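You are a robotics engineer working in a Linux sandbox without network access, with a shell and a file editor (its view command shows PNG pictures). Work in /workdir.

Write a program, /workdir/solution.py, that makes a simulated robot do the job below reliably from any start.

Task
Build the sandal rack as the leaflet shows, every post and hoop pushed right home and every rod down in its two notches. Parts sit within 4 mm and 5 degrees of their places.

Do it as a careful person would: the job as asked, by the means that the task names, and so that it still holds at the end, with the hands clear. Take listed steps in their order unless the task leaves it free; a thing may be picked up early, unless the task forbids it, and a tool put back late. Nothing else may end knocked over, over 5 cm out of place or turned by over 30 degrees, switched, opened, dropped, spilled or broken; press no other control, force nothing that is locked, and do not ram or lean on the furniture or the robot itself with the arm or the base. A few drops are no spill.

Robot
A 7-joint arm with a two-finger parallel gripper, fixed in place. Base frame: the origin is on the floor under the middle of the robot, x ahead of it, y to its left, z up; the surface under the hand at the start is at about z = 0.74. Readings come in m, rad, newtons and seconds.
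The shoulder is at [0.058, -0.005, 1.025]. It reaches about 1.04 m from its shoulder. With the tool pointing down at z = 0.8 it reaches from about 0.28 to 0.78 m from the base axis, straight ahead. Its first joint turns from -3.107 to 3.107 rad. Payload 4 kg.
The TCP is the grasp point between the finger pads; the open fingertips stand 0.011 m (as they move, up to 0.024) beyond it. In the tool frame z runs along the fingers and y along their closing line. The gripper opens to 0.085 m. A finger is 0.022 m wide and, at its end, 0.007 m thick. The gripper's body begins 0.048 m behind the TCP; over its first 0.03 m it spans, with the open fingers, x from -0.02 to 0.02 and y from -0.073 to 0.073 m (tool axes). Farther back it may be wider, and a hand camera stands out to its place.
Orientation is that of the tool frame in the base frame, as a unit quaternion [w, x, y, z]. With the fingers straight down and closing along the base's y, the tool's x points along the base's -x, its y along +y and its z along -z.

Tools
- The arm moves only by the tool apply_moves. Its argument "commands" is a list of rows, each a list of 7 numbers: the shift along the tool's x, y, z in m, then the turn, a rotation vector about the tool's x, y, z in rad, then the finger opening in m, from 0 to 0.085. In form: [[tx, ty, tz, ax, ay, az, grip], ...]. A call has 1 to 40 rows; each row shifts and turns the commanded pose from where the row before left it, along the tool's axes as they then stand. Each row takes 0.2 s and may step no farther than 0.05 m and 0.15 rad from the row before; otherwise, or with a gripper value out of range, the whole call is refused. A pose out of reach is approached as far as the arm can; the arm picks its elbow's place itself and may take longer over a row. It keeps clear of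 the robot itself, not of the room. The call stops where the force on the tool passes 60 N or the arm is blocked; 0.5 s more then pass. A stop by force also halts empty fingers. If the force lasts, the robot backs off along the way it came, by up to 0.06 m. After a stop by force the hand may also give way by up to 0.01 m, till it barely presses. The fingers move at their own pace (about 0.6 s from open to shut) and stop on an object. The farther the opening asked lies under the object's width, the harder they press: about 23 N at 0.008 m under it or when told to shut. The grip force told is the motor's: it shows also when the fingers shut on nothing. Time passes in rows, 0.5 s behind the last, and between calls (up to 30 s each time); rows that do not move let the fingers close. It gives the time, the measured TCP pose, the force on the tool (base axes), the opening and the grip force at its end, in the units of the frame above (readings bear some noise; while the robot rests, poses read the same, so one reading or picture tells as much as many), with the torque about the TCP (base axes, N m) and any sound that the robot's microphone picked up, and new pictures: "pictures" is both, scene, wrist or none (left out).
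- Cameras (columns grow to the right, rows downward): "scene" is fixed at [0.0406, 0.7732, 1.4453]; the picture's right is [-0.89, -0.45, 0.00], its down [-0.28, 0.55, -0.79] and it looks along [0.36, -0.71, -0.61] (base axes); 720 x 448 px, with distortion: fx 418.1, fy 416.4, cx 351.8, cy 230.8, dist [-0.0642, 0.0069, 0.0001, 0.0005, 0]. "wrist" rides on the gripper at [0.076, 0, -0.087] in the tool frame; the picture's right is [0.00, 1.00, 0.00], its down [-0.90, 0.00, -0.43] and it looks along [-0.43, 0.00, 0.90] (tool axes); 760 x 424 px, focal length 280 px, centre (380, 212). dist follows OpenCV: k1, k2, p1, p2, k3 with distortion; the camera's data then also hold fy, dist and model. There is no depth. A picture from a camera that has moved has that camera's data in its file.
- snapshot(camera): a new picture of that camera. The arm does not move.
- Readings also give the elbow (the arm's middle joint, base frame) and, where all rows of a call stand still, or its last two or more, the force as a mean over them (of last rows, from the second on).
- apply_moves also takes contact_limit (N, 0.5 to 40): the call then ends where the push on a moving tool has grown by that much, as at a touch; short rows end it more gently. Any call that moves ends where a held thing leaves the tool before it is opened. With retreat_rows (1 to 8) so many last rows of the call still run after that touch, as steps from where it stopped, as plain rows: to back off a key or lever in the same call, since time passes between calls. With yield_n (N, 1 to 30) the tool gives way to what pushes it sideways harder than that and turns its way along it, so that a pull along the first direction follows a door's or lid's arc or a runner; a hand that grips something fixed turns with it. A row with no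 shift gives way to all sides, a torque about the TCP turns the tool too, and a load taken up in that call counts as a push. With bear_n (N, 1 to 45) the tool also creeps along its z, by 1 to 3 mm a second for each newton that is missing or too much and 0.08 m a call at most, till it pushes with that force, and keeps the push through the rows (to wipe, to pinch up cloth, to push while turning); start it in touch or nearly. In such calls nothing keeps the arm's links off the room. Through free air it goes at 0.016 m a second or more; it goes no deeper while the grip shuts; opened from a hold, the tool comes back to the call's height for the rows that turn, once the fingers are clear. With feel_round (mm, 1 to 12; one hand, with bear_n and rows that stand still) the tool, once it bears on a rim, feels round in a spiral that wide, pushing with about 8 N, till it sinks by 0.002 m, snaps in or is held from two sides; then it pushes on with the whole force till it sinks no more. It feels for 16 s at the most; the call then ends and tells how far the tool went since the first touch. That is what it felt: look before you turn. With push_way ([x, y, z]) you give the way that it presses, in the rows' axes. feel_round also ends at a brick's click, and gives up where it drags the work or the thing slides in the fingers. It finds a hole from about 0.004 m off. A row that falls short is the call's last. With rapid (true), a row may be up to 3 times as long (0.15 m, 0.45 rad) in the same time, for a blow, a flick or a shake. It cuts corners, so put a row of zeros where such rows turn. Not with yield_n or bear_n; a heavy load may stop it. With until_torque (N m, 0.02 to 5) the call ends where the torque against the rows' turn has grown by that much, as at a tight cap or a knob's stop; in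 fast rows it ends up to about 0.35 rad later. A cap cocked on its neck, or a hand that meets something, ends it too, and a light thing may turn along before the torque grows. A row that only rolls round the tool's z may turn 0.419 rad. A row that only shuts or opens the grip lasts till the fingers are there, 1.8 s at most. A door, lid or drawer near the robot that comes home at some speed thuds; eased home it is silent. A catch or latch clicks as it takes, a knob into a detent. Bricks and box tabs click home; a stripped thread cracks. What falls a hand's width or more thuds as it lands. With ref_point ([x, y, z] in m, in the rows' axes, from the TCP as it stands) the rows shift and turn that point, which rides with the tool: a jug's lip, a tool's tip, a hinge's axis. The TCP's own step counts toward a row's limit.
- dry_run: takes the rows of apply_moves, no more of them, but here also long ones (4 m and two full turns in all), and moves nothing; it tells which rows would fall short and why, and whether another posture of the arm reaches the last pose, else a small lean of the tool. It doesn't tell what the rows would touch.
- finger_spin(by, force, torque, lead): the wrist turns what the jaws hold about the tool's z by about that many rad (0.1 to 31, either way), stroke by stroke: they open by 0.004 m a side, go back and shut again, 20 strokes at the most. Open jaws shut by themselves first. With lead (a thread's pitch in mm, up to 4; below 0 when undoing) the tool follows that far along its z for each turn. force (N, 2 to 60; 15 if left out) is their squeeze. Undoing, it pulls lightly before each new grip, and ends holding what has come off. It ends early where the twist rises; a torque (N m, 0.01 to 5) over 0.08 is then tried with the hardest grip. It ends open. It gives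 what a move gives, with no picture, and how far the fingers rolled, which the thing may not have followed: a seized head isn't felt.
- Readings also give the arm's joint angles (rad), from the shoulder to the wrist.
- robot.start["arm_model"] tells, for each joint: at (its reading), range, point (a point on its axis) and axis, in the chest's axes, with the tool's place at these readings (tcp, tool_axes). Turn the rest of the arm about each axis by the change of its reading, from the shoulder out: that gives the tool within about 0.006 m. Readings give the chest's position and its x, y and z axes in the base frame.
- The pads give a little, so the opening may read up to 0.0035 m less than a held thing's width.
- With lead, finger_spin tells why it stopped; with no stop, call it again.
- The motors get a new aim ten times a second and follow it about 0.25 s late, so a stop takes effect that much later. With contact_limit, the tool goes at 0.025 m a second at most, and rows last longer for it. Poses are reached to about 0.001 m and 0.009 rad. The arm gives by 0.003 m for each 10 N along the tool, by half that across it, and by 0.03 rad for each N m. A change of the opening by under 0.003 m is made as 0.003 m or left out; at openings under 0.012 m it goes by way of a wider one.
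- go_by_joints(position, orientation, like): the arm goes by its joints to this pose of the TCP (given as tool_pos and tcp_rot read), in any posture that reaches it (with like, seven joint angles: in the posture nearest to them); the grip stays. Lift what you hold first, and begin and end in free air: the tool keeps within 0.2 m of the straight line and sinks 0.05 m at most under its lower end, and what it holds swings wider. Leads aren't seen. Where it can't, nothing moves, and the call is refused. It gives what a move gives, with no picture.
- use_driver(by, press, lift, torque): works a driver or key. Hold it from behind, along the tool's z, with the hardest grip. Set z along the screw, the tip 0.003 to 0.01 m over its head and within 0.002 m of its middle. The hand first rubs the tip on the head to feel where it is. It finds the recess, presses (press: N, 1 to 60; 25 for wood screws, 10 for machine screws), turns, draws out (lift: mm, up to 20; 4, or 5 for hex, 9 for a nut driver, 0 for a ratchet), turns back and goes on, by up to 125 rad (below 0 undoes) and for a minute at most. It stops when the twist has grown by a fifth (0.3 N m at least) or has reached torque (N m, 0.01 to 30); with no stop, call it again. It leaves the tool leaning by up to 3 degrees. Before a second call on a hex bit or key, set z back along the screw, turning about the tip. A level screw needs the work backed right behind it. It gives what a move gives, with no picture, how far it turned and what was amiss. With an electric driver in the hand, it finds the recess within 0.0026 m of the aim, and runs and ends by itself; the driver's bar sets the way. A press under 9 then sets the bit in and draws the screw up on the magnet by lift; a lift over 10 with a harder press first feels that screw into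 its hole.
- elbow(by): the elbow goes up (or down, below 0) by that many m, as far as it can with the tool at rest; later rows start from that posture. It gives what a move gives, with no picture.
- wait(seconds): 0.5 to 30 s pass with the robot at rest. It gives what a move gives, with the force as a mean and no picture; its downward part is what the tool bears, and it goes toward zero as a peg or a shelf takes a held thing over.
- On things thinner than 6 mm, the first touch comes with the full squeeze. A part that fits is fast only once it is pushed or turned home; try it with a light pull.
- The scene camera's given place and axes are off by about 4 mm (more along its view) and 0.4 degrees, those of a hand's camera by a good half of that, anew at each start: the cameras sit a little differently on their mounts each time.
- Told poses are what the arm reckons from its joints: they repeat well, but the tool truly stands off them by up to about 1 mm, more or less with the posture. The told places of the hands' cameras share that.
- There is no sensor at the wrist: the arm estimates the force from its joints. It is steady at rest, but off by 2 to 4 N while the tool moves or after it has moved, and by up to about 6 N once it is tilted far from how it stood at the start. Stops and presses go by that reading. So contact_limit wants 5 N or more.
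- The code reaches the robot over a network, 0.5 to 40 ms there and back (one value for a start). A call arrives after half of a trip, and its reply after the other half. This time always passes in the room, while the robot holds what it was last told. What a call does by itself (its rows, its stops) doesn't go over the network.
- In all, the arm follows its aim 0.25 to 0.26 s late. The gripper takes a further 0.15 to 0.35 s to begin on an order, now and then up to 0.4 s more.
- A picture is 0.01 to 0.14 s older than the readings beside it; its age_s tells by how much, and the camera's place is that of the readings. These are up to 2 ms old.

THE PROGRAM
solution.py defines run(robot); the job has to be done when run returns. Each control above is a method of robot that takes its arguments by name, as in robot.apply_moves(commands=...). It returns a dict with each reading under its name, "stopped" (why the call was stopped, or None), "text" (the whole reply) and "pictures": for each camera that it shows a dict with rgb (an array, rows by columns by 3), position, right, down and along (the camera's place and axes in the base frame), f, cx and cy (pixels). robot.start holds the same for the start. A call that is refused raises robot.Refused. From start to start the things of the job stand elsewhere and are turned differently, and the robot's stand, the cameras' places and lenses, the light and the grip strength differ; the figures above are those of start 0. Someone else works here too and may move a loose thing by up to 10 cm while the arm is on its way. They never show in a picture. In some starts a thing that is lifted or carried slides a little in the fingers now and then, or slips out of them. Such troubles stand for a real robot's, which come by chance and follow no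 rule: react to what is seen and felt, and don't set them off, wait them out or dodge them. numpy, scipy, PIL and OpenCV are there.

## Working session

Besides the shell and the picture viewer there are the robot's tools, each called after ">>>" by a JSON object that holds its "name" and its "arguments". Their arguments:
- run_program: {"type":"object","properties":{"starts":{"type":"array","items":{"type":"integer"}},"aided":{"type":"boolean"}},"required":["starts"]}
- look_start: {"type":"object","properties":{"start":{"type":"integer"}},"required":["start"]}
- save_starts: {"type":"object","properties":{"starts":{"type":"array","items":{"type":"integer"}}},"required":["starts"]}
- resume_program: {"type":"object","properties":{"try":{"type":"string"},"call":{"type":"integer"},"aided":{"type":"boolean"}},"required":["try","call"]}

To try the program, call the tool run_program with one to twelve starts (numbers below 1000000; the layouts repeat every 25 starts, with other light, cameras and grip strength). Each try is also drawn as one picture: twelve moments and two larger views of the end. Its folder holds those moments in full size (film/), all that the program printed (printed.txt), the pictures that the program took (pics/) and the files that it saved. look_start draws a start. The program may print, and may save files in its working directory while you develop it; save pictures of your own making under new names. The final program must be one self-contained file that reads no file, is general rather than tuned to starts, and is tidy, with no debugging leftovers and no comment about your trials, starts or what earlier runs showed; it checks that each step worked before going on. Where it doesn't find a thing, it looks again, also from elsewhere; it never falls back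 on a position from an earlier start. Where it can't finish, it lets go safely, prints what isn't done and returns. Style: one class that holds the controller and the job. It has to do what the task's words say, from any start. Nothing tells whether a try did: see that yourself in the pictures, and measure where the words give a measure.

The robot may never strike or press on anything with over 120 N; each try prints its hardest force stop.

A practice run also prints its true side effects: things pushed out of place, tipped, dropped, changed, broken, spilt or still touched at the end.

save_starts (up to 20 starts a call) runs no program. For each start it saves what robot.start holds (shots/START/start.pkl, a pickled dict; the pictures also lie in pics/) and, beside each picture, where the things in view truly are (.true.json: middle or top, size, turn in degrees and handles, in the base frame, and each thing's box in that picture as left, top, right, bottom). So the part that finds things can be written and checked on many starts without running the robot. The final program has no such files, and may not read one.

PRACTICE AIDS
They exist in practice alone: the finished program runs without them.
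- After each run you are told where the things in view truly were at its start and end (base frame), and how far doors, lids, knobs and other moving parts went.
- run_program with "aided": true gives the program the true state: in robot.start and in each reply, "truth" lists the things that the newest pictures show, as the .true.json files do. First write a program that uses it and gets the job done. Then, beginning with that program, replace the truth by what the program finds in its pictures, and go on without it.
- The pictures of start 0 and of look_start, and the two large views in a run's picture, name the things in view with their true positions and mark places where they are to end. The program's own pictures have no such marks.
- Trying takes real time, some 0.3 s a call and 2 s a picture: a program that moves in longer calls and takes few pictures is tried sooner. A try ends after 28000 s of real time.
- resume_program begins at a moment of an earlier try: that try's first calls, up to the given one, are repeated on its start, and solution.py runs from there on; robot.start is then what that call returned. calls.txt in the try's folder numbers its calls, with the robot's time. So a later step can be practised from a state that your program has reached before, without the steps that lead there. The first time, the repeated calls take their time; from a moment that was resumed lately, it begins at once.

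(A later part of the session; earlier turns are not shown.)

```bash
cd /workdir; cat src/e_plan.py src/f_job.py src/z_tail.py
```

```text
    # ---------------------------------------------------------------- choosing grasps

    def obstacles(self, but=None):
        """Points on all things, and under the high ones too, since the hand comes from above."""
        clouds = [moved(thing.pose, KIT[thing.kind].skin) for thing in self.things if thing is not but]
        cloud = np.vstack(clouds + [self.table * Z])
        under = np.vstack([cloud[k::7] - 0.04 * k * Z for k in range(1, 8)])
        return np.vstack([cloud, under[under[:, 2] > self.table]])

    def skyline(self):
        return max(self.obstacles()[:, 2].max(), self.table + 0.13)

    @staticmethod
    def strain(T, lift):
        """How awkward it is for the arm to reach a tool pose and to rise from it; infinite if it can't."""
        reach = [norm(wrist_of(T) + height * Z) for height in (0, lift)]
        if min(reach) < NEAREST or max(reach) > FARTHEST or T[2, 2] > -0.45:
            return np.inf
        twist, bend, roll = posture(T)[1]
        if abs(twist) > 1.7 or not 0.2 < bend < MOST_BEND - 1.5 * lift or abs(roll) > 2.6:
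            return np.inf
        margins = np.array(((max(reach) - 0.68) / 0.05, (0.3 - min(reach)) / 0.06, (0.5 - bend) / 0.2))
        return 6 * (1 + T[2, 2]) + 0.1 * roll ** 2 + twist ** 2 + (np.maximum(margins, 0) ** 2).sum()

    def crowding(self, T, gap, cloud):
        """A cost for how near the hand and the arm come to anything; infinite if they would touch it."""
        boxes = hand_boxes(gap)
        if (moved(T, corners(boxes))[:, 1:] < (self.bench.pose[1, 3] + WALL, self.table + 0.0015)).any():
            return np.inf
        local = moved(inv(T), cloud)
        near = ((local > boxes.min((0, 1)) - 0.015) & (local < boxes.max((0, 1)) + 0.015)).all(1)
        room = distances(local[near], boxes).min(initial=1)
        joints, high = (0 * Z, posture(T)[0], wrist_of(T)), cloud[cloud[:, 2] > self.table + 0.1] - SHOULDER
        for a, b in zip(joints, joints[1:]):
            share = np.clip((high - a) @ (b - a) / norm(b - a) ** 2, 0, 1)
            room = min(room, (norm(high - a - np.outer(share, b - a), axis=1).min(initial=1) - 0.06) / 3)
        return np.inf if room < 0.0015 else max(0.015 / room - 1, 0)

    def placing(self, slot, grip, gap, cloud, bound=np.inf):
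        """The best of the equal ways to set a held part in its slot: cost, and its pose on the base."""
        options = []
        for twin in KIT[slot.kind].twins:
            tool = self.base.pose @ slot.place @ twin @ inv(grip)
            options.append((self.strain(tool, slot.depth + 0.04), slot.place @ twin, tool))
        best = (bound, None)
        for cost, place, tool in sorted(options, key=lambda option: option[0]):
            if cost < best[0]:
                best = min(best, (cost + self.crowding(tool, gap, cloud), place), key=lambda option: option[0])
        return best

    def covered(self, part):
        """Whether a rod lies over a part, so that it can't be lifted."""
        rods = [moved(rod.pose, KIT["rod"].core) for rod in self.things if rod.kind == "rod" and rod is not part]
        ways = np.reshape(rods, (-1, 1, 3)) - moved(part.pose, KIT[part.kind].core)
        return ((norm(ways[..., :2], axis=2) < 0.016) & (ways[..., 2] > 0.008)).any()

    def misgiving(self, T):
        """A cost for a grasp that is like one that has missed before."""
        marks = (0.02 * Z, 0.1 * (X - Z))
        return sum(3 * np.exp(-norm(moved(T - other, marks), axis=1) / (0.015, 0.05)).sum() for other in self.missed)

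    def plan_grasp(self, parts, slot, bound=np.inf, rough=False):
        """Of all grasps on these parts, the easiest one both to take and to bring to the slot."""
        options = []
        for part in parts:
            cloud = self.obstacles(but=part)
            for twin, grasp in product(KIT[part.kind].twins, KIT[part.kind].grasps):
                if grasp.cost < bound and (rough or not grasp.rough):
                    tool = part.pose @ twin @ grasp.tool
                    options.append(Record(cost=grasp.cost + part.failures + self.strain(tool, 0.14), part=part,
                                          twin=twin, grasp=grasp, tool=tool, cloud=cloud, interim=rough))
        best = Record(cost=bound, part=None)
        for plan in sorted(options, key=lambda option: option.cost):
            if plan.cost >= best.cost:
                break
            grasp = plan.grasp
            plan.cost += self.crowding(plan.tool, grasp.opening, plan.cloud) + self.misgiving(plan.tool)
            if plan.cost < best.cost:
                cost, plan.place = self.placing(slot, inv(grasp.tool), grasp.opening, plan.cloud, best.cost - plan.cost)
                if plan.place is not None:
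                    best, plan.cost = plan, plan.cost + cost
        return best

    def free_spots(self, kind):
        """Poses in which a part could rest on the bare table, or a rod in the cradle, with room round it."""
        others, spots = KDTree(self.obstacles(but=self.bench)[:, :2]), CRADLE
        if kind != "rod":
            rests = KIT[kind].rests[1:] if kind == "hoop" else KIT[kind].rests
            spots = [pose((x, y, 0), yaw * Z) @ self.random.choice(rests)
                     for x, y, yaw in self.random.uniform(*BARE_TOP, (3000, 3))]
        spots = self.bench.pose @ spots
        room = np.minimum([others.query(moved(T, KIT[kind].core)[:, :2])[0].min() for T in spots], 0.08)
        return [spots[k] for k in np.argsort(-room)[:80] if room[k] > 0.025]

    def plan(self, parts, slot, at_once=True):
        """Plans to fit a part at once or, where that is too awkward, first to lay it down in a better place."""
        parts = [part for part in parts if not self.covered(part)]
        best = self.plan_grasp(parts if at_once else [], slot)
        for spot in self.free_spots(slot.kind) if parts and best.cost > 9 else ():
            onward = self.plan_grasp([Record(kind=slot.kind, pose=spot, failures=0)], slot, best.cost - 5)
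            first = onward.part and self.plan_grasp(
                parts, Record(kind=slot.kind, depth=0.03, place=inv(self.base.pose) @ spot),
                best.cost - onward.cost - 3, rough=True)
            if first and first.part:
                best, first.cost = first, first.cost + onward.cost + 3
        return best if best.part else None

    def plans(self, slot):
        """What could be done next, the most urgent first.

        What has fallen into the rack comes out, if need be after the rods over it. Then goes what lies
        close to the rack, before that grows higher.
        """
        def within(margin, part):
            return (abs((inv(self.base.pose) @ part.pose)[:2, 3]) - margin < (0.19, 0.115)).all()

        filled = [other for other in self.slots if other.part]
        rails = max((other.step for other in filled if other.kind == "rail"), default=0)
        rods = [other for other in filled if other.kind == "rod" and other.step > rails]
        for part in self.loose():
            if within(0, part) and part.failures < 6:
                own = next(other for other in self.slots if other.kind == part.kind and not other.part)
                yield self.plan([part], own, at_once=own is slot)
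                part.failures += 1
                for rod in sorted(rods, key=lambda rod: norm((rod.part.pose - part.pose)[:2, 3])):
                    yield self.plan([rod.part], rod, at_once=False)
        parts = self.loose(slot.kind)
        yield self.plan([part for part in parts if within(0.07, part) and part.failures < 2], slot)
        yield self.plan(parts, slot)

    # ---------------------------------------------------------------- taking a part

    @staticmethod
    def backed_off(tool, way):
        """A pose upward from a grasp, along the faces of the pads."""
        return pose(way * unit(Z - tool[2, 1] * tool[:3, 1])) @ tool

    def take(self, slot):
        """Picks up a part for the slot, or moves one that lies awkwardly to a better place."""
        plan = next(filter(None, self.plans(slot)), None)
        if not plan:
            raise RuntimeError(f"no {slot.kind} lies where it can be taken")
        part, self.grasp, self.jaws = plan.part, plan.grasp, plan.grasp.opening
        part.pose = part.pose @ plan.twin
        part.failures += 1
        self.missed.append(plan.tool)
        view = self.travel(self.backed_off(part.pose @ self.grasp.tool, 0.07))
        if not self.still_there(part):
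            raise RuntimeError(f"a {part.kind} is not where it was")
        part.pose = self.fit(part, part.views + [view, view]).pose
        self.close_on(part)
        self.missed.pop()
        self.lift()
        if plan.interim:
            part.pose = self.base.pose @ plan.place
            self.put_back()
            part.views = self.look_at(part.pose[:3, 3], self.skyline() + 0.07)
            part.pose, part.failures = self.fit(part, part.views).pose, 0

    def still_there(self, part):
        """Whether the last picture shows a part where it was seen before."""
        seen = self.fit(part, [self.view], tuple(np.array(KIT[part.kind].play) / 3))
        return seen.share > 0.55 - 0.1 * min(part.failures, 3) and norm((seen.pose - part.pose)[:2, 3]) < 0.005

    def close_on(self, part):
        """Lowers the fingers round a part and shuts them; backs away if they don't get it."""
        target = part.pose @ self.grasp.tool
        if self.grasp.opening < self.grasp.width + 0.01:
            self.settle(self.backed_off(target, 0.03), [tip_reach(self.gap) * Z])
        if self.probe(target, 8, 0.005, look=True) and self.still_there(part):
            if self.stopped:
                self.move([raised(self.tool, 0.003)])
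            self.set_jaws(0)
            if self.gap > self.grasp.width - 0.004:
                part.grip, self.held = inv(self.tool) @ part.pose, part
                return self.forget(part)
            self.set_jaws(self.grasp.opening)
        self.move(self.line(self.backed_off(self.tool, 0.06), 0.015))
        raise RuntimeError(f"the fingers did not get round a {part.kind}")

    def lift(self):
        """Lifts the held part a little, and puts it down again if it doesn't sit well in the fingers."""
        part = self.held
        self.probe(raised(self.tool, 0.04), 30, 0.005, look=True)
        square = self.square_up()
        self.measure_grip()
        match = self.fit(part, [self.view], (0, 0.001, 0, 0.007, 0, 0))
        if not self.grasp.rough and (not square or match.share < 0.5 - 0.1 * part.failures):
            self.probe(raised(self.tool, -0.04), 8, 0.005)
            self.let_go()
            raise RuntimeError(f"a {part.kind} sat askew in the fingers")
        part.grip = match.pose
        self.measure_swing()

    def square_up(self):
        """If the opening shows that the flat pads have centred and straightened the held part, takes that in."""
        if abs(self.gap - self.grasp.width) > 0.0035:
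            return False
        part, frame = self.held, self.held.grip @ self.grasp.frame
        axis, middle = frame[:3, 1 if part.kind == "rail" else 0], frame[:3, 3]
        straight = axis * Y if part.kind == "rail" else axis * (1, 0, 1)
        part.grip = pose(middle * (1, 0, 1), swing(axis, straight)) @ pose(-middle) @ part.grip
        return True

    def measure_grip(self):
        """Finds a held rail or hoop in the last picture: it may have slid or swung between the pads.

        Chrome parts mirror too much of what is round them for this; their slide is found by touch.
        """
        part, feet = self.held, KIT[self.held.kind].feet
        if KIT[part.kind].solids[0][1] != TEAL:
            return

        def shifted(match):
            return norm(moved(match.pose, feet) - moved(part.grip, feet), axis=1).max() > 0.003

        matches = [self.fit(part, [self.view], (0.0003, 0.0003, 0.0005, 0.003, 0.004, 0.002))]
        for slide, swung in product((-0.008, 0, 0.008, 0.016, 0.024), (-0.2, 0, 0.2)):
            start = pose(-slide * self.tool[2, :3] * (1, 0, 1), swung * Y) @ part.grip
            matches.append(self.fit(part, [self.view], (0.002, 0.0005, 0.003, 0.01, 0.06, 0.004), start))
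        best = max(matches, key=lambda match: match.evidence - 25 * shifted(match))
        if best.evidence > 0 and shifted(best):
            part.grip = best.pose

    def measure_swing(self):
        """Finds from its lower end how far a held post has swung between the pads; its slide must be known."""
        if self.held.kind == "post":
            match = self.fit(self.held, [self.view], (0, 0.0005, 0, 0.005, 0.015, 0), outline="post end")
            if match.share > 0.55:
                self.held.grip = match.pose

    def let_go(self):
        part, self.held = self.held, None
        part.pose = self.tool @ part.grip
        self.things.append(part)
        self.set_jaws(self.grasp.opening)
        self.move(self.line(self.backed_off(self.tool, 0.06), 0.015), look=True)
        return part

    def put_back(self):
        """Sets the held part down in its place on the table."""
        part = self.held
        self.travel(raised(part.pose @ inv(part.grip), 0.07))
        self.square_up()
        self.measure_grip()
        self.settle(raised(part.pose @ inv(part.grip), 0.03), moved(part.grip, KIT[part.kind].feet))
        self.probe(raised(self.tool, -0.042), 6, 0.003)
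        self.let_go()

    # ---------------------------------------------------------------- fitting a part

    def errors(self, slot, T, points):
        """How far points of a part at pose T are from where they belong."""
        return moved(T, points) - moved(self.base.pose @ slot.place, points)

    def heights(self, slot):
        """How far the feet of the held part are above their seats."""
        return self.errors(slot, self.tool @ self.held.grip, KIT[slot.kind].feet)[:, 2]

    def tool_over(self, slot, height, offset=0):
        return self.base.pose @ pose(height * Z + offset) @ slot.place @ inv(self.held.grip)

    def line_up(self, slot):
        """Brings the held part over its slot, and measures both on the way down."""
        _, place = self.placing(slot, self.held.grip, self.grasp.opening, self.obstacles())
        if place is None:
            raise RuntimeError(f"the {slot.kind} is held in a way in which it can't be fitted")
        slot.place = place
        above = self.tool_over(slot, slot.depth + 0.045)
        beyond_camera = max(abs(moved(self.held.grip, KIT[slot.kind].feet)[:, 0]).max() - 0.08, 0)
        views = [self.travel(pose(beyond_camera * unit(above[:3, 0] * (1, 1, 0))) @ above)]
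        self.measure_grip()
        self.measure_rack(views)
        self.move(self.line(self.tool_over(slot, slot.depth + 0.04), 0.015))
        self.probe(self.tool_over(slot, slot.depth + 0.012), 6, 0.004, look=True)
        self.measure_grip()
        self.measure_rack(views + [self.view])

    def peck(self, slot, offset):
        """One try at the way in; tells whether the part went in and came to a stop on its seat."""
        self.settle(self.tool_over(slot, slot.depth + 0.003, offset), moved(self.held.grip, KIT[slot.kind].feet))
        self.probe(raised(self.tool, -0.011), 5, look=slot.kind in ("rail", "hoop"))
        self.measure_grip()
        if self.heights(slot).max() > slot.depth - 0.004:
            return False
        seat = raised(self.tool, -self.heights(slot).mean())
        self.probe(raised(seat, -0.008), 6 if slot.kind == "rod" else 12, 0.003, look=slot.kind in ("rail", "hoop"))
        borne = self.stopped or self.tool[2, 3] > seat[2, 3] - 0.0055
        self.measure_grip()
        return borne and self.heights(slot).max() < 0.35 * slot.depth

    def feel_rim(self, slot):
        """Sets the held part lightly on the rim beside its slot, to learn how far down it hangs."""
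        self.probe(raised(self.tool, slot.depth + 0.004), 20, 0.005)
        self.move(self.line(self.tool_over(slot, self.heights(slot).mean(), 0.012 * Y), 0.006))
        if self.probe(self.tool_over(slot, slot.depth - 0.025, 0.012 * Y), 5):
            raise RuntimeError(f"no rim was felt under a {slot.kind}")
        sag = self.heights(slot).mean() - slot.depth
        self.held.grip = inv(self.tool) @ raised(self.tool @ self.held.grip, -sag)

    def insert(self, slot):
        """Feels for the way into the slot, at places ever farther from where it was seen."""
        for count, offset in enumerate(PECKS_ALONG if slot.kind == "rod" else PECKS_ROUND):
            if self.peck(slot, offset):
                return
            if count % 7 == 0:
                self.feel_rim(slot)
            self.probe(raised(self.tool, 0.008 + max(slot.depth - self.heights(slot).min(), 0)), 20, 0.005, look=True)
            self.measure_grip()
            self.measure_swing()
            self.measure_rack([self.view])
        raise RuntimeError(f"a {slot.kind} would not go in")

    def inspect(self, slot, part):
        """Measures a fitted part from two sides; gives how far it is aside and how far it stands proud."""
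        tops, first = KIT[part.kind].tops, self.view
        radius, bearing, height = to_polar(pose(moved(self.base.pose @ slot.place, tops).mean(0)) @ DOWN)[:3]
        spin = to_polar(self.tool)[5]
        part.views = [first, self.travel(from_polar(radius, bearing, height + 0.1, spin=spin - np.sign(spin) * PI / 2))]
        self.measure_rack(part.views)
        starts = [raised(self.base.pose @ slot.place, share * slot.depth) for share in (0, 0.5, 1)]
        match = max((self.fit(part, part.views, start=start) for start in starts), key=lambda m: m.evidence)
        if match.share < 0.5:
            return np.inf, np.inf
        part.pose = match.pose
        errors = self.errors(slot, part.pose, tops)
        return norm(errors[:, :2].mean(0)), errors[:, 2].max()

    def press(self, part, hand):
        """Pushes on the top of a part with the shut fingertips, the hand turned as given."""
        self.jaws = 0
        fingertip = moved(hand, (-0.011 * np.clip(20 * hand[2, 0], -1, 1), 0, tip_reach(0)))
        for top in moved(part.pose, KIT[part.kind].tops):
            touch = pose(top - fingertip) @ hand
            self.travel(raised(touch, 0.01))
            self.probe(raised(touch, -0.03), 35)
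            self.move(self.line(raised(self.tool, 0.04), 0.015), look=True)

    def fill(self, slot):
        """Fits the held part and checks it. One that sits wrong counts as loose, and is taken again."""
        self.line_up(slot)
        self.insert(slot)
        hand = self.tool
        part = self.let_go()
        aside, proud = self.inspect(slot, part)
        if proud > 0.002 and aside < 0.004 and part.kind != "rod":
            self.press(part, hand)
            aside, proud = self.inspect(slot, part)
        slot.sure = max(aside, proud) < 0.007 if part.kind == "rod" else aside < 0.0038 and proud < 0.003
        slot.tries += 1
        if not slot.sure and slot.tries < 3:
            raise RuntimeError(f"a {part.kind} does not sit right")
        slot.part = part

    # ---------------------------------------------------------------- the job

    def build(self):
        """Fills slot after slot. At the start, after a setback and at the end it looks at everything anew."""
        setbacks, known = 0, False
        for _ in range(4 * len(self.slots)):
            try:
                if not self.base or setbacks > 1 or abs(self.twist) > 0.9:
                    self.unfold()
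                if self.held and setbacks > 1:
                    self.put_back()
                if not known:
                    self.take_stock()
                slot = next((slot for slot in self.slots if not slot.part), None)
                if not slot:
                    return
                if not self.held:
                    self.take(slot)
                if self.held:
                    self.fill(slot)
                setbacks, known = 0, not all(slot.part for slot in self.slots)
            except (RuntimeError, self.robot.Refused) as trouble:
                print(f"Setback: {trouble}.")
                setbacks, known = setbacks + 1, False
                if setbacks > 6:
                    return

    def finish(self):
        """Leaves the hand empty and clear of everything, and tells what is not done."""
        for step in (self.put_back, self.set_down, self.rise):
            try:
                if self.held or step == self.rise:
                    step()
            except (RuntimeError, self.robot.Refused) as trouble:
                print(f"Setback: {trouble}.")
        for slot in self.slots:
            if not slot.part or not slot.sure:
                print(f"Not {'confirmed' if slot.part else 'done'}: a {slot.kind} of step {slot.step}.")
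        if all(slot.part and slot.sure for slot in self.slots):
            print("The rack is built.")

    def set_down(self):
        """Lowers the held part onto whatever is under it."""
        self.probe(raised(self.tool, self.table - self.tool[2, 3]), 6, 0.004)
        self.let_go()


def run(robot):
    builder = RackBuilder(robot)
    try:
        builder.build()
    finally:
        builder.finish()
```

```bash
cd /workdir; cat dev/hooks.py dev/build.sh dev/tr.sh dev/ed.py dev/lg.py dev/t9.py
```

```text
# ======== dev hooks
import pickle, time, traceback, os
np.set_printoptions(suppress=True, precision=1, linewidth=200)
LOG = dict(views=[], fits=[], events=[], truth=[])
OUT = []
def say(*a): OUT.append(' '.join(map(str, a)))
_print = print
def print(*a):
    say('PRINT', *a)
    if not str(a[0]).startswith('Not done') and OUT.count(OUT[-1]) < 3: _print(*a)
def d6(A, B): return np.r_[(A - B)[:3, 3] * 1e3, rotvec(A @ inv(B)) * 1e3].round(1).tolist()
def wrap(name, after=None, before=None):
    f = getattr(RackBuilder, name)
    def g(s, *a, **k):
        c = before(s, *a, **k) if before else None
        r = f(s, *a, **k)
        if after: after(s, c, r, *a, **k)
        return r
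    setattr(RackBuilder, name, g)
def a_read(s, c, r, reply):
    s.reply = reply; s.calls = getattr(s, 'calls', -1) + 1
    p = (reply.get('pictures') or {}).get('wrist')
    if p:
        s.view.id = len(LOG['views'])
        LOG['views'].append(dict(jpg=cv2.imencode('.jpg', p['rgb'], [cv2.IMWRITE_JPEG_QUALITY, 97, cv2.IMWRITE_JPEG_SAMPLING_FACTOR, cv2.IMWRITE_JPEG_SAMPLING_FACTOR_444])[1], told=s.view.told, tool=s.view.tool, gap=s.gap, f=p['f'], centre=s.view.centre, call=s.calls,
            held=s.held and (s.held.kind, s.held.grip), truth=reply.get('truth')))
    LOG.setdefault('joints', []).append(reply['joint angles'])
    if 'out of reach' in reply['text']: say('    SHORT', s.calls, [l for l in reply['text'].split('\n') if 'out of reach' in l][0][40:200], reply['joint angles'])
    snd = [l for l in reply['text'].split('\n') if 'sound' in l or 'heard' in l or 'microphone' in l]
    if snd: say('    SOUND', s.calls, snd)
    if reply['stopped'] and 'as was asked' not in reply['stopped']: say('    STOP', s.calls, reply['stopped'][:200], np.array(reply['joint angles']), reply['tool_pos'], reply['wrist_force'], reply['finger_gap'])
wrap('read', a_read)
def a_fit(s, c, r, part, views, play=None, start=None, riders=(), outline=None):
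    ev = r.evidence; r = (r.pose, r.share); s.allfits = getattr(s, 'allfits', {}); s.allfits[r[0].tobytes()] = (round(r[1], 2), int(ev))
    if not getattr(s, 'quiet', 0):
        LOG['fits'].append(dict(kind=part.kind, views=[v.id for v in views], play=play, start=c, result=r, held=part is s.held, mount=s.mount, table=s.table, riders=[(x.part.kind, x.place) for x in riders],
            things=[(t.kind, t.pose, t is part or any(x.part is t for x in riders)) for t in s.things], grip=s.held and s.held.grip))
        say('    fit', len(LOG['fits']) - 1, part.kind, [v.id for v in views][-3:], d6(r[0], c), round(r[1], 2), ev)
wrap('fit', a_fit, lambda s, part, views, play=None, start=None, riders=(), outline=None: start if start is not None else part.grip if part is s.held else part.pose)
def hush(s, *a, **k): s.quiet = getattr(s, 'quiet', 0) + 1; return s.held and s.held.grip
def a_find(s, c, r, kind, views, count, poses=None):
    s.quiet -= 1
    if count: say('  find', kind, count, [(t.pose[:3, 3] * 1e3).round().astype(int).tolist() + [float(x) for x in s.allfits[t.pose.tobytes()]] for t in r], 'views', views[0].id)
wrap('find', a_find, hush)
def a_mount(s, c, r, views): s.quiet -= 1; say('  mount', r, d6(s.mount, np.eye(4)), s.base.pose[:3, 3] * 1e3)
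wrap('solve_mount', a_mount, hush)
def a_grip(s, c, r, *a):
    s.quiet -= 1
    if s.held.kind in ('post', 'rod'): return
    LOG['events'].append(dict(what='grip', kind=s.held.kind, view=s.view.id, before=c, after=s.held.grip, mount=s.mount, things=[(t.kind, t.pose) for t in s.things]))
    f = KIT[s.held.kind].feet
    if s.held.grip is not c: say('    grip v', s.view.id, d6(s.held.grip, c), 'feet', ((moved(s.held.grip, f) - moved(c, f)) * 1e3).round(1).tolist(), *s.allfits.get(s.held.grip.tobytes(), ()))
wrap('measure_grip', a_grip, hush)
def a_probe(s, c, r, target, force, *a, **k): say('    probe', s.calls, force, 'left', (s.tool - target)[:3, 3] * 1e3, 'z', round(s.tool[2, 3] * 1e3, 1), 'F', s.reply['wrist_force'], 'stop' if s.stopped else '', 'gap', s.gap)
wrap('probe', a_probe)
def a_settle(s, c, r, target, points): say('    settle', s.calls - c, ((moved(s.tool, points) - moved(target, points)) * 1e3).round(1).tolist())
wrap('settle', a_settle, lambda s, *a: s.calls)
def a_plan(s, c, r, *a, **k):
    if not r: return a[0] and say('    noplan', [(p.pose[:3, 3] * 1e3).round().tolist() for p in a[0]])
    T = r.part.pose @ r.twin @ r.grasp.tool
    say('    plan', r.part.pose[:3, 3] * 1e3, 'g', r.grasp.cost, 'RELAY' * r.interim, r.grasp.width, 'cost', round(r.cost, 1), 'tilt', round(np.degrees(np.arccos(min(1, -T[2, 2])))), np.array(posture(T)[1]))
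wrap('plan', a_plan)
def b_fill(s, slot):
    i = [x is slot for x in s.slots].index(True)
    if i >= STOP_AT: raise KeyboardInterrupt
    say('SLOT', i, slot.kind, 'call', s.calls, 'view', len(LOG['views']), 't', s.reply['time'])
wrap('take', None, b_fill)
def a_peck(s, c, r, slot, offset):
    say('  peck', offset * 1e3, s.heights(slot) * 1e3, bool(r)); s.pecks = getattr(s, 'pecks', 0) + (not r)
wrap('peck', a_peck)
def a_rim(s, c, r, slot): say('  rim', d6(s.held.grip, c))
wrap('feel_rim', a_rim, lambda s, slot: s.held.grip)
def a_inspect(s, c, r, slot, part):
    say('  inspect', np.array(r) * 1e3)
    s.marks = getattr(s, 'marks', []) + [f'{slot.kind[:2]}{r[0] * 1e3:.1f}/{r[1] * 1e3:.1f}' + (f'[{s.pecks}]' if s.pecks else '')]; s.pecks = 0
    T = s.reply.get('truth') or []
    for t in T:
        if t['name'] == 'rack base' or t['name'].endswith(slot.kind) and norm(np.array(t['centre']) - part.pose[:3, 3]) < 0.04: say('    TRUE', t['name'], t['centre'], t['yaw'], t['tilt'], t['foot_top_z'])
wrap('inspect', a_inspect)
wrap('unfold', lambda s, c, r: say('  unfold', c, s.reply['joint angles']), lambda s: s.reply['joint angles'])
def a_rum(s, c, r, kind, views, place): s.quiet -= 1; LOG['events'].append(dict(what='rummage', view=-1, kind=kind, views=[v.id for v in views], place=place, mount=s.mount, table=s.table, things=[(t.kind, t.pose) for t in s.things]))
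wrap('rummage', a_rum, hush)
_send = RackBuilder.send
def dropping_send(s, poses, look=False, **k):
    """Test of the recovery: let go of the part somewhere on the way to the rack."""
    i = [not x.part for x in s.slots].index(True) if s.held else -1
    if i in s.drops and len(poses) > 12 and not k:
        s.drops.remove(i); n = int(s.dice.integers(3, len(poses)))
        held, s.held = s.held, None
        steps = [inv(a) @ b for a, b in zip([s.tool] + poses, poses)][:n + 2]
        rows = [[*t[:3, 3].tolist(), *rotvec(t).tolist(), 0.05 if j >= n else 0.] for j, t in enumerate(steps)] + [[0] * 6 + [.05]]
        for j in range(0, len(rows), 40): s.read(s.robot.apply_moves(commands=rows[j:j + 40]))
        say('  DROP', i, n, len(poses), s.tool[:3, 3] * 1e3); s.held = held
        s.read(s.robot.apply_moves(commands=[[0] * 7])); return _send(s, [s.tool])
    return _send(s, poses, look, **k)
RackBuilder.send = dropping_send
def run(robot):
    t0 = time.time(); s = RackBuilder(robot)
    s.dice = np.random.default_rng(int(robot.start['pictures']['wrist']['rgb'].sum())); s.drops = [int(s.dice.choice(g)) for g in DROPS]
    try: s.build(); s.finish()
    except KeyboardInterrupt: pass
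    except BaseException: say(traceback.format_exc()); print(traceback.format_exc()[-200:])
    print('filled', sum(bool(x.part) for x in s.slots), 'calls', s.calls, 'views', len(LOG['views']), 'real', round(time.time() - t0), 'cpu', round(time.process_time()), *getattr(s, 'marks', []))
    open('trace.txt', 'w').write('\n'.join(OUT) + '\n'); pickle.dump(LOG, open('log.pkl', 'wb'))
#!/bin/bash
# usage: build.sh [STOP_AT]  (dev build with hooks) | build.sh final
cd /workdir; cat src/*.py > solution.py
if [ "$1" != final ]; then cat dev/hooks.py >> solution.py; echo "STOP_AT = ${1:-99}; DROPS = ${2:-[]}" >> solution.py; fi
python3 -c "import ast;ast.parse(open('solution.py').read());exec(open('solution.py').read())"; wc -l solution.py
#!/bin/bash
# tr.sh RUN FROM_REGEX [N] [EXCLUDE]
awk "/$2/{p=1} p" /workdir/runs/$1/trace.txt | grep -v "${4:-^    fit\|probe\|settle\|TRUE\|unfold}" | sed 's/the commanded pose is now the measured one//; s/0000000000[0-9]*//' | cut -c1-170 | head -${3:-40}
def sub(p,a,b):
    p='/workdir/'+p; s=open(p).read(); assert s.count(a)>=1,(p,a); open(p,'w').write(s.replace(a,b))
def between(p,a,b,new):
    p='/workdir/'+p; s=open(p).read(); i=s.index(a); j=s.index(b,i) if b else len(s); open(p,'w').write(s[:i]+new+s[j:])
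A,B,C,D,E,F,H='src/a_head.py','src/b_move.py','src/c_see.py','src/d_find.py','src/e_plan.py','src/f_job.py','dev/hooks.py'
"""usage: lg.py RUN item... ; item = vN (view) | fN (fit overlay, last view; fN.k = k-th view) | gN (grip overlay at view N). opts: s=scale c=cols crop=WxH"""
from off import *
def load(run): return pickle.load(open(glob.glob(f'/workdir/runs/{run}*/log.pkl')[0] if not run.count('_') else f'/workdir/runs/{run}/log.pkl','rb'))
def view(L,i,held=None):
    d=L['views'][i]; im=cv2.GaussianBlur(cv2.imdecode(d['jpg'],1).astype(np.float32),(0,0),0.7)
    if held is None and d['held']: held=Record(kind=d['held'][0],grip=d['held'][1])
    return Record(told=d['told'],tool=d['tool'],image=im,level=float(np.median(im)),f=d['f'],centre=d['centre'],size=np.array(im.shape[1::-1]),gap=d['gap'],held=held,id=i)
def state(L,n):
    F=L['fits'][n]; b=blank(); b.mount=F['mount']; b.table=F['table']; b.things=[Record(kind=k,pose=T) for k,T,own in F['things'] if not own]
    part=Record(kind=F['kind'],pose=F['result'][0]); return b,part,[view(L,i) for i in F['views']],F
def gstate(L,n):
    E=[e for e in L['events'] if e['view']==n][0]; b=blank(); b.mount=E['mount']; b.things=[Record(kind=k,pose=T) for k,T in E['things']]
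    b.held=Record(kind=E['kind'],grip=E['before']); b.view=view(L,n,b.held); b.tool=b.view.tool; return b,E
if __name__=='__main__':
    L=load(sys.argv[1]); o=dict(a.split('=') for a in sys.argv[2:] if '=' in a); s=float(o.get('s',1)); crop=tuple(map(int,o['crop'].split('x'))) if 'crop' in o else None; ims=[]
    for a in sys.argv[2:]:
        if '=' in a: continue
        if '_' in a: L=load(a); continue
        if a[0]=='v': im=cv2.resize(cv2.imdecode(L['views'][int(a[1:])]['jpg'],1)[:,:,::-1].copy(),None,fx=s,fy=s)
        if a[0]=='f':
            n,k=(a[1:]+'.-1').split('.')[:2]; b,p,V,F=state(L,int(n)); im=draw(b,[(p,p.pose)]+[(Record(kind=kk),p.pose@T) for kk,T in F['riders']],V[int(k)],s,crop=crop)
        if a[0]=='g': b,E=gstate(L,int(a[1:])); im=draw(b,[(b.held,E['after'])],b.view,s,held=True,crop=crop)
        im=im.copy(); cv2.putText(im,a,(5,20),0,0.7,(255,0,255),2); ims.append(im)
    mont(ims,'/workdir/pics/a.png',int(o.get('c',2)))
from off import *
rng=np.random.default_rng(int(sys.argv[1]) if len(sys.argv)>1 else 0)
def layout(st):
    TT={}
    for c in('scene','wrist'):
        for t in json.load(open(f'/workdir/shots/{st}/pics/000_{c}.true.json'))['things']: TT[(t['name'],tuple(t['centre']))]=t
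    b=blank(); b.things=[Record(kind=k,pose=T,failures=0) for k,T in (truepose(t) for t in TT.values() if t['name'] in('rack base','short post','side rail','shelf rod','end hoop'))]
    b.base=[t for t in b.things if t.kind=='base'][0]
    s=np.max([t.pose[:2,3] for t in b.things if t.kind=='post'],0)-(.027,.075)
    b.bench=Record(kind='rod cradle',pose=pose((*s,.74))); b.things+=[Record(kind='post stand',pose=pose((*s,.74),PI/2*Z)),b.bench]
    b.slots=[Record(step=step,kind=kind,depth=depth*MM,place=place,part=None) for step,(kind,depth,places) in enumerate(STEPS,2) for place in places]
    extra=dict(rod=[pose((.225,.80,.009),PI/2*Z)]+CRADLE[::-1][1:],hoop=[pose((.275+d,.82,.076),PI/2*Z) for d in(0,.05)],rail=[pose((.15,.02,.022),PI/2*Z),pose((.15,-.1,.022),PI/2*Z)],post=[])
    b.things=[t for t in b.things if t.kind!='post']; extra['post']=[pose(turn=PI/2*Z)@pose(MM*c)@KIT['post'].rests[0] for c in STAND_HOLES]
    for k in extra: b.things+=[Record(kind=k,failures=0,pose=b.bench.pose@T) for T in extra[k][:max(0,b.missing(k))]]
    return b
def play(b,upto=20):
    out=[]
    for it in range(50):
        slot=next((s for s in b.slots[:upto] if not s.part),None)
        if not slot: return out
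        p=next(filter(None,b.plans(slot)),None)
        if not p: return out+[f'FAIL {slot.kind} {[q.pose[:3,3] for q in b.loose(slot.kind)]}']
        part=p.part; T=p.tool; D=b.base.pose@p.place; b.forget(part); b.things.append(part)
        if p.interim: out.append(f'RELAY {part.kind}[g{p.grasp.cost:.1f} {p.cost:.1f} r{to_polar(part.pose)[0]:.2f} tilt{np.degrees(np.arccos(-T[2,2])):.0f} ->{D[:2,3]}]'); part.failures=0
        else:
            slot.part=part
            if p.cost>6: out.append(f'{slot.kind}[g{p.grasp.cost:.1f} {p.cost:.1f} tilt{np.degrees(np.arccos(-T[2,2])):.0f}]')
        part.pose=D
    return out+['FAIL loop']
if __name__=='__main__':
  for st in range(25):
    b=layout(st)
    if len(sys.argv)>1:
        r=max((t for t in b.things if t.kind=='rail'),key=lambda t:norm(t.pose[:2,3])); r.pose=pose(0.08*unit(r.pose[:3,3]*(1,1,0)))@r.pose@pose(turn=rng.normal()*.3*Z)
    t0=time.time(); out=play(b); print(st,f'{time.time()-t0:.0f}s',*out,flush=True)
```

```bash
cd /workdir; grep -n "PRINT\|^SLOT\|DROP\|SOUND" runs/019_start0/trace.txt | cut -c1-150 | head -70
```

```text
19:SLOT 0 post call 15 view 14 t 53.7
44:SLOT 1 post call 29 view 21 t 121.4
70:SLOT 2 post call 44 view 28 t 162.4
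80:    SOUND 50 ['heard: thud']
82:PRINT Setback: a post slipped out of the fingers.
104:SLOT 2 post call 62 view 43 t 226.0
123:PRINT Setback: no rim was felt under a post.
152:SLOT 2 post call 104 view 65 t 359.6
177:SLOT 3 post call 120 view 72 t 427.5
203:SLOT 4 rail call 136 view 79 t 470.8
227:SLOT 5 rail call 153 view 89 t 516.8
252:SLOT 6 rod call 173 view 99 t 568.3
261:    SOUND 180 ['heard: thud']
263:PRINT Setback: a rod slipped out of the fingers.
284:SLOT 6 rod call 201 view 122 t 674.5
308:SLOT 7 rod call 220 view 129 t 748.3
332:SLOT 8 rod call 236 view 136 t 794.3
357:SLOT 9 post call 252 view 143 t 841.3
382:SLOT 10 post call 266 view 150 t 877.5
408:SLOT 11 post call 283 view 157 t 925.8
423:SLOT 11 post call 301 view 166 t 1025.7
449:SLOT 12 post call 318 view 173 t 1074.5
451:PRINT Setback: no post lies where it can be taken.
468:SLOT 12 post call 330 view 185 t 1149.5
483:SLOT 12 post call 347 view 194 t 1245.8
607:PRINT Setback: no rim was felt under a post.
622:PRINT Setback: the post is held in a way in which it can't be fitted.
643:SLOT 12 post call 476 view 231 t 1502.5
771:PRINT Setback: no rim was felt under a post.
792:SLOT 12 post call 589 view 260 t 1737.1
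799:PRINT Setback: the fingers did not get round a post.
817:SLOT 12 post call 608 view 274 t 1821.5
843:SLOT 13 rail call 625 view 281 t 1904.0
867:SLOT 14 rail call 639 view 290 t 1951.1
881:SLOT 14 rail call 655 view 299 t 2027.0
907:SLOT 15 rod call 671 view 309 t 2080.5
932:SLOT 16 rod call 692 view 316 t 2141.9
941:    SOUND 698 ['heard: thud']
943:PRINT Setback: a rod slipped out of the fingers.
953:SLOT 16 rod call 711 view 332 t 2211.8
978:SLOT 17 rod call 732 view 339 t 2284.1
992:SLOT 17 rod call 751 view 348 t 2359.7
1016:SLOT 18 hoop call 767 view 355 t 2412.6
1039:SLOT 19 hoop call 786 view 365 t 2468.5
1073:PRINT The rack is built.
1074:PRINT filled 20 calls 811 views 382 real 2095 cpu 424 po0.4/0.6 po0.2/0.6 po0.2/0.0[1] po0.0/-0.0 ra0.6/0.3 ra0.6/0.3 ro5.8/1.9 ro1.7/0.4 ro1.2/0
```

```bash
cd /workdir; sed -n 80,152p runs/019_start0/trace.txt | grep -v "^    fit.*\(rail\|rod\|hoop\)" | cut -c1-160
```

```text
    SOUND 50 ['heard: thud']
    STOP 50 stopped in row 25: the held thing left the tool; the commanded pose is now the measured one [-0.1  0.5 -0.2  1.2  0.1  1.4  0. ] [0.5836, 0.02, 1.01
PRINT Setback: a post slipped out of the fingers.
    fit 36 base [36, 37, 38] [0.0, -0.1, 0.0, 0.0, 0.0, -0.2] 0.78 1015
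    fit 49 post [36, 37, 38] [-0.3, 0.0, 0.2, 4.0, 7.5, 0.0] 0.82 118
    fit 50 post [36, 37, 38] [0.1, 0.4, 0.1, 3.0, 7.1, 0.1] 0.72 55
    fit 51 post [36, 37, 38] [0.1, 0.5, -0.0, -0.6, 0.5, -0.0] 0.7 63
    fit 52 post [36, 37, 38] [-0.1, -0.0, -0.1, 4.9, 2.2, 0.0] 0.77 115
    fit 53 post [36, 37, 38] [0.6, 0.3, 0.7, 1.8, -4.5, 0.1] 0.74 81
    fit 54 post [36, 37, 38] [0.1, -0.1, 0.1, -0.6, -6.4, 0.0] 0.83 249
    fit 55 post [36, 37, 38] [-0.5, 0.1, -0.2, -0.5, 0.3, -0.0] 0.85 201
  find post 1 [] views 31
SLOT 2 post call 62 view 43 t 226.0
    plan [ 333.1 -497.   804.9] g 0  0.016 cost 0.0 tilt 1 [-0.   1.   0.1]
    fit 56 post [43] [0.7, 1.9, 0.3, -1.7, -4.2, 0.1] 0.93 119
    fit 57 post [38, 43, 43] [1.1, 1.9, 1.2, 6.6, -8.1, 0.2] 0.8 270
    probe 64 8 left [ 0.3 -0.4 -0.3] z 852.0 F [0.8, 0.2, 1.1]  gap 0.0356
    fit 58 post [44] [-0.2, 0.7, -0.6, -0.9, 2.6, -0.0] 0.87 150
    probe 66 30 left [ 0.2 -0.2 -0.2] z 891.9 F [1.5, -0.2, -3.5]  gap 0.0161
    fit 59 post [45] [0.0, -0.0, -0.0, -5.9, 0.0, -0.0] 0.9 151
    fit 60 post [45] [-0.5, -0.0, -0.0, -0.8, -11.6, 0.0] 0.84 165
    probe 68 10 left [ 0.6 -0.3  0.3] z 922.9 F [2.0, 0.6, 0.5]  gap 0.0161
    fit 61 base [46] [-0.3, -0.1, 0.0, 0.0, 0.0, 0.1] 0.58 83
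    probe 71 6 left [ 0.3 -0.3  3.8] z 893.4 F [1.8, 0.3, 1.7] stop gap 0.0161
    fit 62 base [46, 48] [0.1, 0.0, 0.0, 0.0, 0.0, -0.3] 0.57 135
    probe 73 6 left [-0.2  0.9 12.5] z 893.1 F [0.4, 0.1, 0.8] stop gap 0.0161
    settle 2 [[-0.1, 1.2, 12.5]]
    probe 74 5 left [-0.1 -0.8 -0.4] z 881.7 F [-0.1, -0.1, 1.5]  gap 0.0161
  peck [0. 0. 0.] [30.1] False
    probe 75 20 left [-0.2 -0.1  0.2] z 911.9 F [1.4, 1.1, -2.6]  gap 0.0161
    probe 77 5 left [ 0.8  0.7 -1. ] z 851.6 F [0.7, -0.8, 1.6]  gap 0.0161
PRINT Setback: no rim was felt under a post.
  unfold [-0.03, 0.677, -0.093, 1.553, 0.063, 0.902, 0.042] [-0.049, 0.093, -0.093, 1.524, 0.01, 1.529, -0.005]
    probe 82 10 left [0.3 0.3 0.3] z 922.4 F [1.5, 0.9, 1.7]  gap 0.0161
    probe 83 6 left [-0.   0.5 -0.9] z 881.2 F [-0.3, 0.0, 0.8]  gap 0.0161
    settle 2 [[0.6, -0.3, 0.5]]
    probe 86 6 left [-0.3  0.3 34.7] z 875.3 F [0.5, -0.6, 0.2] stop gap 0.0161
    fit 63 base [56, 57, 58] [0.1, 0.1, 0.0, 0.0, 0.0, 0.1] 0.86 1481
    fit 76 post [56, 57, 58] [-0.4, 0.1, 0.2, -5.1, 2.4, -0.0] 0.86 252
    fit 77 post [56, 57, 58] [0.3, 0.6, 0.6, -0.6, -5.3, -0.0] 0.78 175
    fit 78 post [56, 57, 58] [-0.1, 0.3, -0.5, 8.7, 3.2, 0.0] 0.75 144
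    fit 79 post [56, 57, 58] [-0.1, 0.4, -0.0, 0.2, -1.4, -0.0] 0.82 209
    fit 80 post [56, 57, 58] [-0.8, 0.1, 0.9, -1.2, 8.3, -0.1] 0.17 -203
    fit 81 post [56, 57, 58] [0.0, 0.0, 0.2, -2.5, -4.0, 0.0] 0.83 232
    fit 82 post [56, 57, 58] [-0.4, 0.1, -0.0, -1.9, 3.5, 0.0] 0.87 282
    probe 101 10 left [1.1 0.5 0. ] z 970.6 F [0.4, 1.0, -0.9]  gap 0.0847
    probe 104 10 left [ 0.6 -0.3  0.2] z 1000.8 F [2.3, 0.3, -0.9]  gap 0.0847
  find post 2 [[351, -542, 780, 0.62, 129.0], [702, 30, 749, 0.61, 94.0]] views 51
SLOT 2 post call 104 view 65 t 359.6
```

```bash
cd /workdir; sed -n 408,540p runs/019_start0/trace.txt | grep -v "^    fit.*\(rail\|rod\|hoop\|base\)\|settle" | cut -c1-150
```

```text
SLOT 11 post call 283 view 157 t 925.8
    plan [701.7  31.1 749.6] g 3.6 RELAY 0.016 cost 11.4 tilt 37 [-0.8  1.   2. ]
    probe 285 10 left [-0.4 -0.2  0.5] z 839.8 F [2.4, -2.8, -0.9]  gap 0.0356
    fit 197 post [157] [0.4, 0.4, 0.3, -0.3, 0.1, 11.0] 0.94 85
    fit 198 post [110, 157, 157] [0.3, 0.6, -0.6, 10.0, 4.4, 14.3] 0.79 368
    probe 286 8 left [ 1.8 -0.5 -0.4] z 768.5 F [1.8, -1.2, -1.5]  gap 0.0356
    fit 199 post [158] [0.0, -0.2, 0.4, 0.1, 0.0, -1.6] 0.89 120
    probe 288 30 left [-0.1 -0.1  0.7] z 809.3 F [2.3, -0.6, -3.7]  gap 0.0161
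    fit 200 post [159] [0.0, -0.1, -0.0, -4.6, -0.0, 0.0] 0.76 67
    fit 201 post [159] [0.0, -0.1, 0.0, -0.1, 0.9, 0.0] 0.51 5
    probe 290 10 left [ 0.1 -0.3 -0.1] z 888.8 F [-1.8, 0.4, 2.8]  gap 0.0161
    probe 291 6 left [-0.2 -0.9 -0.2] z 848.6 F [0.8, 1.7, 2.9]  gap 0.0161
    probe 295 6 left [0.3 0.2 6.8] z 813.1 F [-0.6, 0.9, 1.0] stop gap 0.0161
    fit 202 post [163, 164, 165] [0.0, 1.4, 0.4, -7.5, 3.5, -0.0] 0.88 306
SLOT 11 post call 301 view 166 t 1025.7
    plan [ 333.3 -232.2  800.6] g 0  0.016 cost 0.0 tilt 0 [-0.   0.6 -0.2]
    probe 303 10 left [-0.1 -0.2  0.5] z 917.3 F [2.4, 0.3, 1.1]  gap 0.0356
    fit 203 post [166] [-0.6, 0.2, 0.0, 0.5, -1.7, 0.0] 0.86 117
    fit 204 post [165, 166, 166] [-0.0, -0.1, 0.2, 0.8, -2.9, 0.0] 0.87 540
    probe 304 8 left [ 0.7 -0.3 -0.6] z 846.5 F [1.2, 0.1, 0.7]  gap 0.0356
    fit 205 post [167] [-0.5, 0.1, -0.2, -1.1, -2.3, 0.0] 0.75 115
    probe 306 30 left [-0.  -0.2  0.2] z 886.6 F [1.9, -0.1, -2.8]  gap 0.0161
    fit 206 post [168] [0.0, -0.0, -0.0, -0.8, 0.0, 0.0] 0.88 144
    fit 207 post [168] [-0.0, 0.0, -0.0, 0.1, -0.5, 0.0] 0.84 163
    probe 308 10 left [ 0.2 -0.6 -0. ] z 1040.1 F [1.4, 2.2, 0.8]  gap 0.0161
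    probe 310 6 left [-0.2 -0.1  0.2] z 1007.3 F [1.8, 0.1, -0.3]  gap 0.0161
    probe 311 6 left [ 0.  -0.1 -0.2] z 997.9 F [1.4, 0.1, -1.1]  gap 0.0161
    probe 314 5 left [-0.1  0.  -0.2] z 987.5 F [0.9, 0.6, 1.4]  gap 0.0161
    probe 315 12 left [1.8 0.1 7.9] z 975.0 F [-0.1, -1.8, 12.1]  gap 0.0161
  peck [0. 0. 0.] [-0.1] True
    fit 211 post [171, 172] [0.2, 0.1, 0.7, 5.4, -3.9, -0.0] 0.9 226
    fit 212 post [171, 172] [0.2, 0.1, -9.1, 5.6, -3.1, -0.0] 0.91 231
    fit 213 post [171, 172] [0.1, 0.1, -2.6, -0.5, -6.5, -0.0] 0.64 95
  inspect [0.2 0.9]
    TRUE rack base [0.519, -0.15, 0.755] -83.0 0 [0.74, 0.771]
    TRUE short post [0.585, 0.019, 0.929] 58.0 180 [0.869, 0.989]
SLOT 12 post call 318 view 173 t 1074.5
    noplan [[358.0, -541.0, 781.0]]
PRINT Setback: no post lies where it can be taken.
    fit 225 post [178, 179, 180] [-1.8, -1.2, -0.8, -10.7, -3.0, -4.8] 0.52 16
    fit 226 post [178, 179, 180] [0.2, -0.5, 0.3, 2.2, -2.9, 0.0] 0.91 177
    fit 227 post [178, 179, 180] [0.1, 0.1, -0.2, -2.4, -3.7, 0.0] 0.7 98
    fit 228 post [178, 179, 180] [-0.1, 0.2, -0.2, 1.9, 1.8, -0.0] 0.85 180
  find post 1 [[356, -543, 781, 0.59, 80.0]] views 173
SLOT 12 post call 330 view 185 t 1149.5
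    plan [ 355.8 -543.   781. ] g 3 RELAY 0.016 cost 19.0 tilt 3 [-0.   1.   0.3]
    probe 332 10 left [ 0.5  0.7 -0.4] z 868.7 F [1.6, 0.1, 1.0]  gap 0.0361
    fit 229 post [185] [-0.4, -0.5, -0.2, 0.5, 0.4, 5.2] 0.86 82
    fit 230 post [184, 185, 185] [-0.3, -0.6, -0.3, 1.0, 0.7, 8.5] 0.66 216
    probe 333 8 left [-0.1 -0.1  0.4] z 799.2 F [0.6, 0.1, 0.1]  gap 0.0361
    fit 231 post [186] [-0.7, 0.7, -0.9, 5.4, 1.5, 1.1] 0.92 164
    probe 335 30 left [-0.5  0.2 -0.5] z 838.7 F [0.6, -1.7, -1.6]  gap 0.0156
    fit 232 post [187] [0.0, 0.1, -0.0, -0.1, 0.0, 0.0] 0.54 21
    fit 233 post [187] [0.4, 0.0, 0.0, -0.1, 21.4, 0.0] 0.55 28
    probe 337 10 left [-0.3 -0.6 -0.6] z 837.9 F [1.2, -1.3, 0.3]  gap 0.0156
    probe 338 6 left [-0.9 -0.1  0. ] z 798.5 F [1.2, 1.5, 0.1]  gap 0.0156
    probe 341 6 left [-0.1  0.4 13.9] z 770.1 F [0.8, 0.6, 0.8] stop gap 0.0156
    fit 234 post [191, 192, 193] [1.6, -3.3, -2.0, 2.8, 0.6, -5.3] 0.75 93
SLOT 12 post call 347 view 194 t 1245.8
    plan [ 342.  -292.6  749.5] g 6  0.016 cost 11.6 tilt 30 [0.2 1.3 0.3]
    probe 349 10 left [ 0.9 -0.6 -0.2] z 839.5 F [0.2, 1.4, 1.4]  gap 0.0356
    fit 235 post [194] [-3.5, -2.2, -0.6, 1.5, 0.3, 3.2] 0.75 83
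    fit 236 post [193, 194, 194] [-0.2, -0.3, 0.1, 14.9, 3.2, 0.7] 0.73 231
    probe 350 8 left [-0.7 -0.7  0.2] z 769.2 F [-0.1, 1.1, 1.9]  gap 0.0356
    fit 237 post [195] [-0.6, 1.9, 0.1, -7.0, -1.5, 1.1] 0.8 120
    probe 352 30 left [0.4 0.2 0. ] z 809.1 F [0.2, 1.4, -0.8]  gap 0.0156
    fit 238 post [196] [0.0, 1.8, -0.0, -0.8, 0.0, -0.0] 0.41 -23
    fit 239 post [196] [-2.7, 1.8, -2.3, -8.7, -62.2, -0.0] 0.54 21
    probe 356 10 left [ 0.6 -0.5 -0.1] z 1047.0 F [1.5, 1.3, 2.8]  gap 0.0156
    probe 358 6 left [ 0.9  0.2 -0. ] z 1014.1 F [-1.0, 1.8, 1.9]  gap 0.0156
    probe 359 6 left [-0.9 -0.3  0.8] z 1005.9 F [0.1, 1.0, 1.6]  gap 0.0156
    probe 363 5 left [ 1.1 -0.3 10.7] z 1005.3 F [-1.2, 1.8, 0.8] stop gap 0.0156
  peck [0. 0. 0.] [23.3] False
    probe 364 20 left [-0.2 -0.1  0.2] z 1029.5 F [0.8, 1.8, -2.2]  gap 0.0156
    probe 367 5 left [ 0.1  0.4 28.4] z 1005.5 F [0.6, 1.9, 1.6] stop gap 0.0156
  rim [-2.9, 0.0, 1.7, -0.0, 0.0, 0.0]
    probe 368 20 left [ 0.3 -0.3 -0.5] z 1013.0 F [1.6, 1.3, 1.2]  gap 0.0156
    fit 242 post [199] [-1.0, 1.8, -0.9, -9.0, -22.5, -0.0] 0.32 -53
    probe 369 6 left [-0.4  0.1  0.6] z 1009.1 F [-1.0, 1.4, 1.5]  gap 0.0156
    probe 375 5 left [-0.2  0.5  7.8] z 1005.2 F [-1.3, 0.7, 2.4] stop gap 0.0156
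  peck [0. 0. 0.] [19.7] False
    probe 376 20 left [ 1.1 -0.7  0.5] z 1013.9 F [-1.3, 1.7, 0.3]  gap 0.0156
    fit 244 post [200] [-0.8, 1.4, -0.7, -7.6, -18.4, 0.0] 0.62 48
    probe 377 6 left [-0.9  0.  -0.4] z 1008.1 F [0.3, 1.9, 2.3]  gap 0.0156
    probe 381 5 left [0.  0.3 8. ] z 1005.1 F [0.8, 2.3, 3.3] stop gap 0.0156
  peck [-1.4  0.   0. ] [19.6] False
    probe 382 20 left [ 0.2 -0.3 -0.6] z 1012.9 F [0.5, 2.3, 0.0]  gap 0.0156
    fit 246 post [201] [-0.3, -0.2, -0.3, 0.8, -7.6, 0.0] 0.72 87
    probe 383 6 left [-0.3  0.4  0.1] z 1008.6 F [-0.2, 1.4, 2.4]  gap 0.0156
    probe 388 5 left [-0.2  0.3  7.3] z 1004.7 F [0.8, 0.9, 2.6] stop gap 0.0156
  peck [-0.7 -1.2  0. ] [19.2] False
    probe 389 20 left [ 0.3 -0.4 -0.2] z 1013.3 F [0.9, 0.1, 0.2]  gap 0.0156
    fit 248 post [202] [-0.4, 0.1, -0.3, -0.3, -8.1, -0.0] 0.72 85
    probe 390 6 left [-0.8  0.4  0.2] z 1008.7 F [1.2, -0.1, 2.0]  gap 0.0156
    probe 393 5 left [-0.1  0.2  7. ] z 1004.6 F [-0.5, 0.9, 3.6] stop gap 0.0156
  peck [ 0.7 -1.2  0. ] [19.2] False
    probe 394 20 left [ 0.4 -0.1 -0.5] z 1013.0 F [-0.3, 1.4, -0.3]  gap 0.0156
    fit 250 post [203] [-1.0, -0.2, -0.9, 0.9, -21.7, 0.0] 0.47 -8
    probe 395 6 left [-0.2 -0.2  0.5] z 1009.0 F [1.3, 0.8, 0.9]  gap 0.0156
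    probe 399 5 left [-0.1  0.4  7.6] z 1004.5 F [0.5, 1.8, 1.7] stop gap 0.0156
  peck [ 1.4 -0.   0. ] [19.] False
    probe 400 20 left [ 0.4 -0.  -0.2] z 1013.2 F [-0.2, 2.3, -0.2]  gap 0.0156
    fit 252 post [204] [-1.4, 0.6, -1.3, -2.7, -32.7, 0.0] 0.7 75
```

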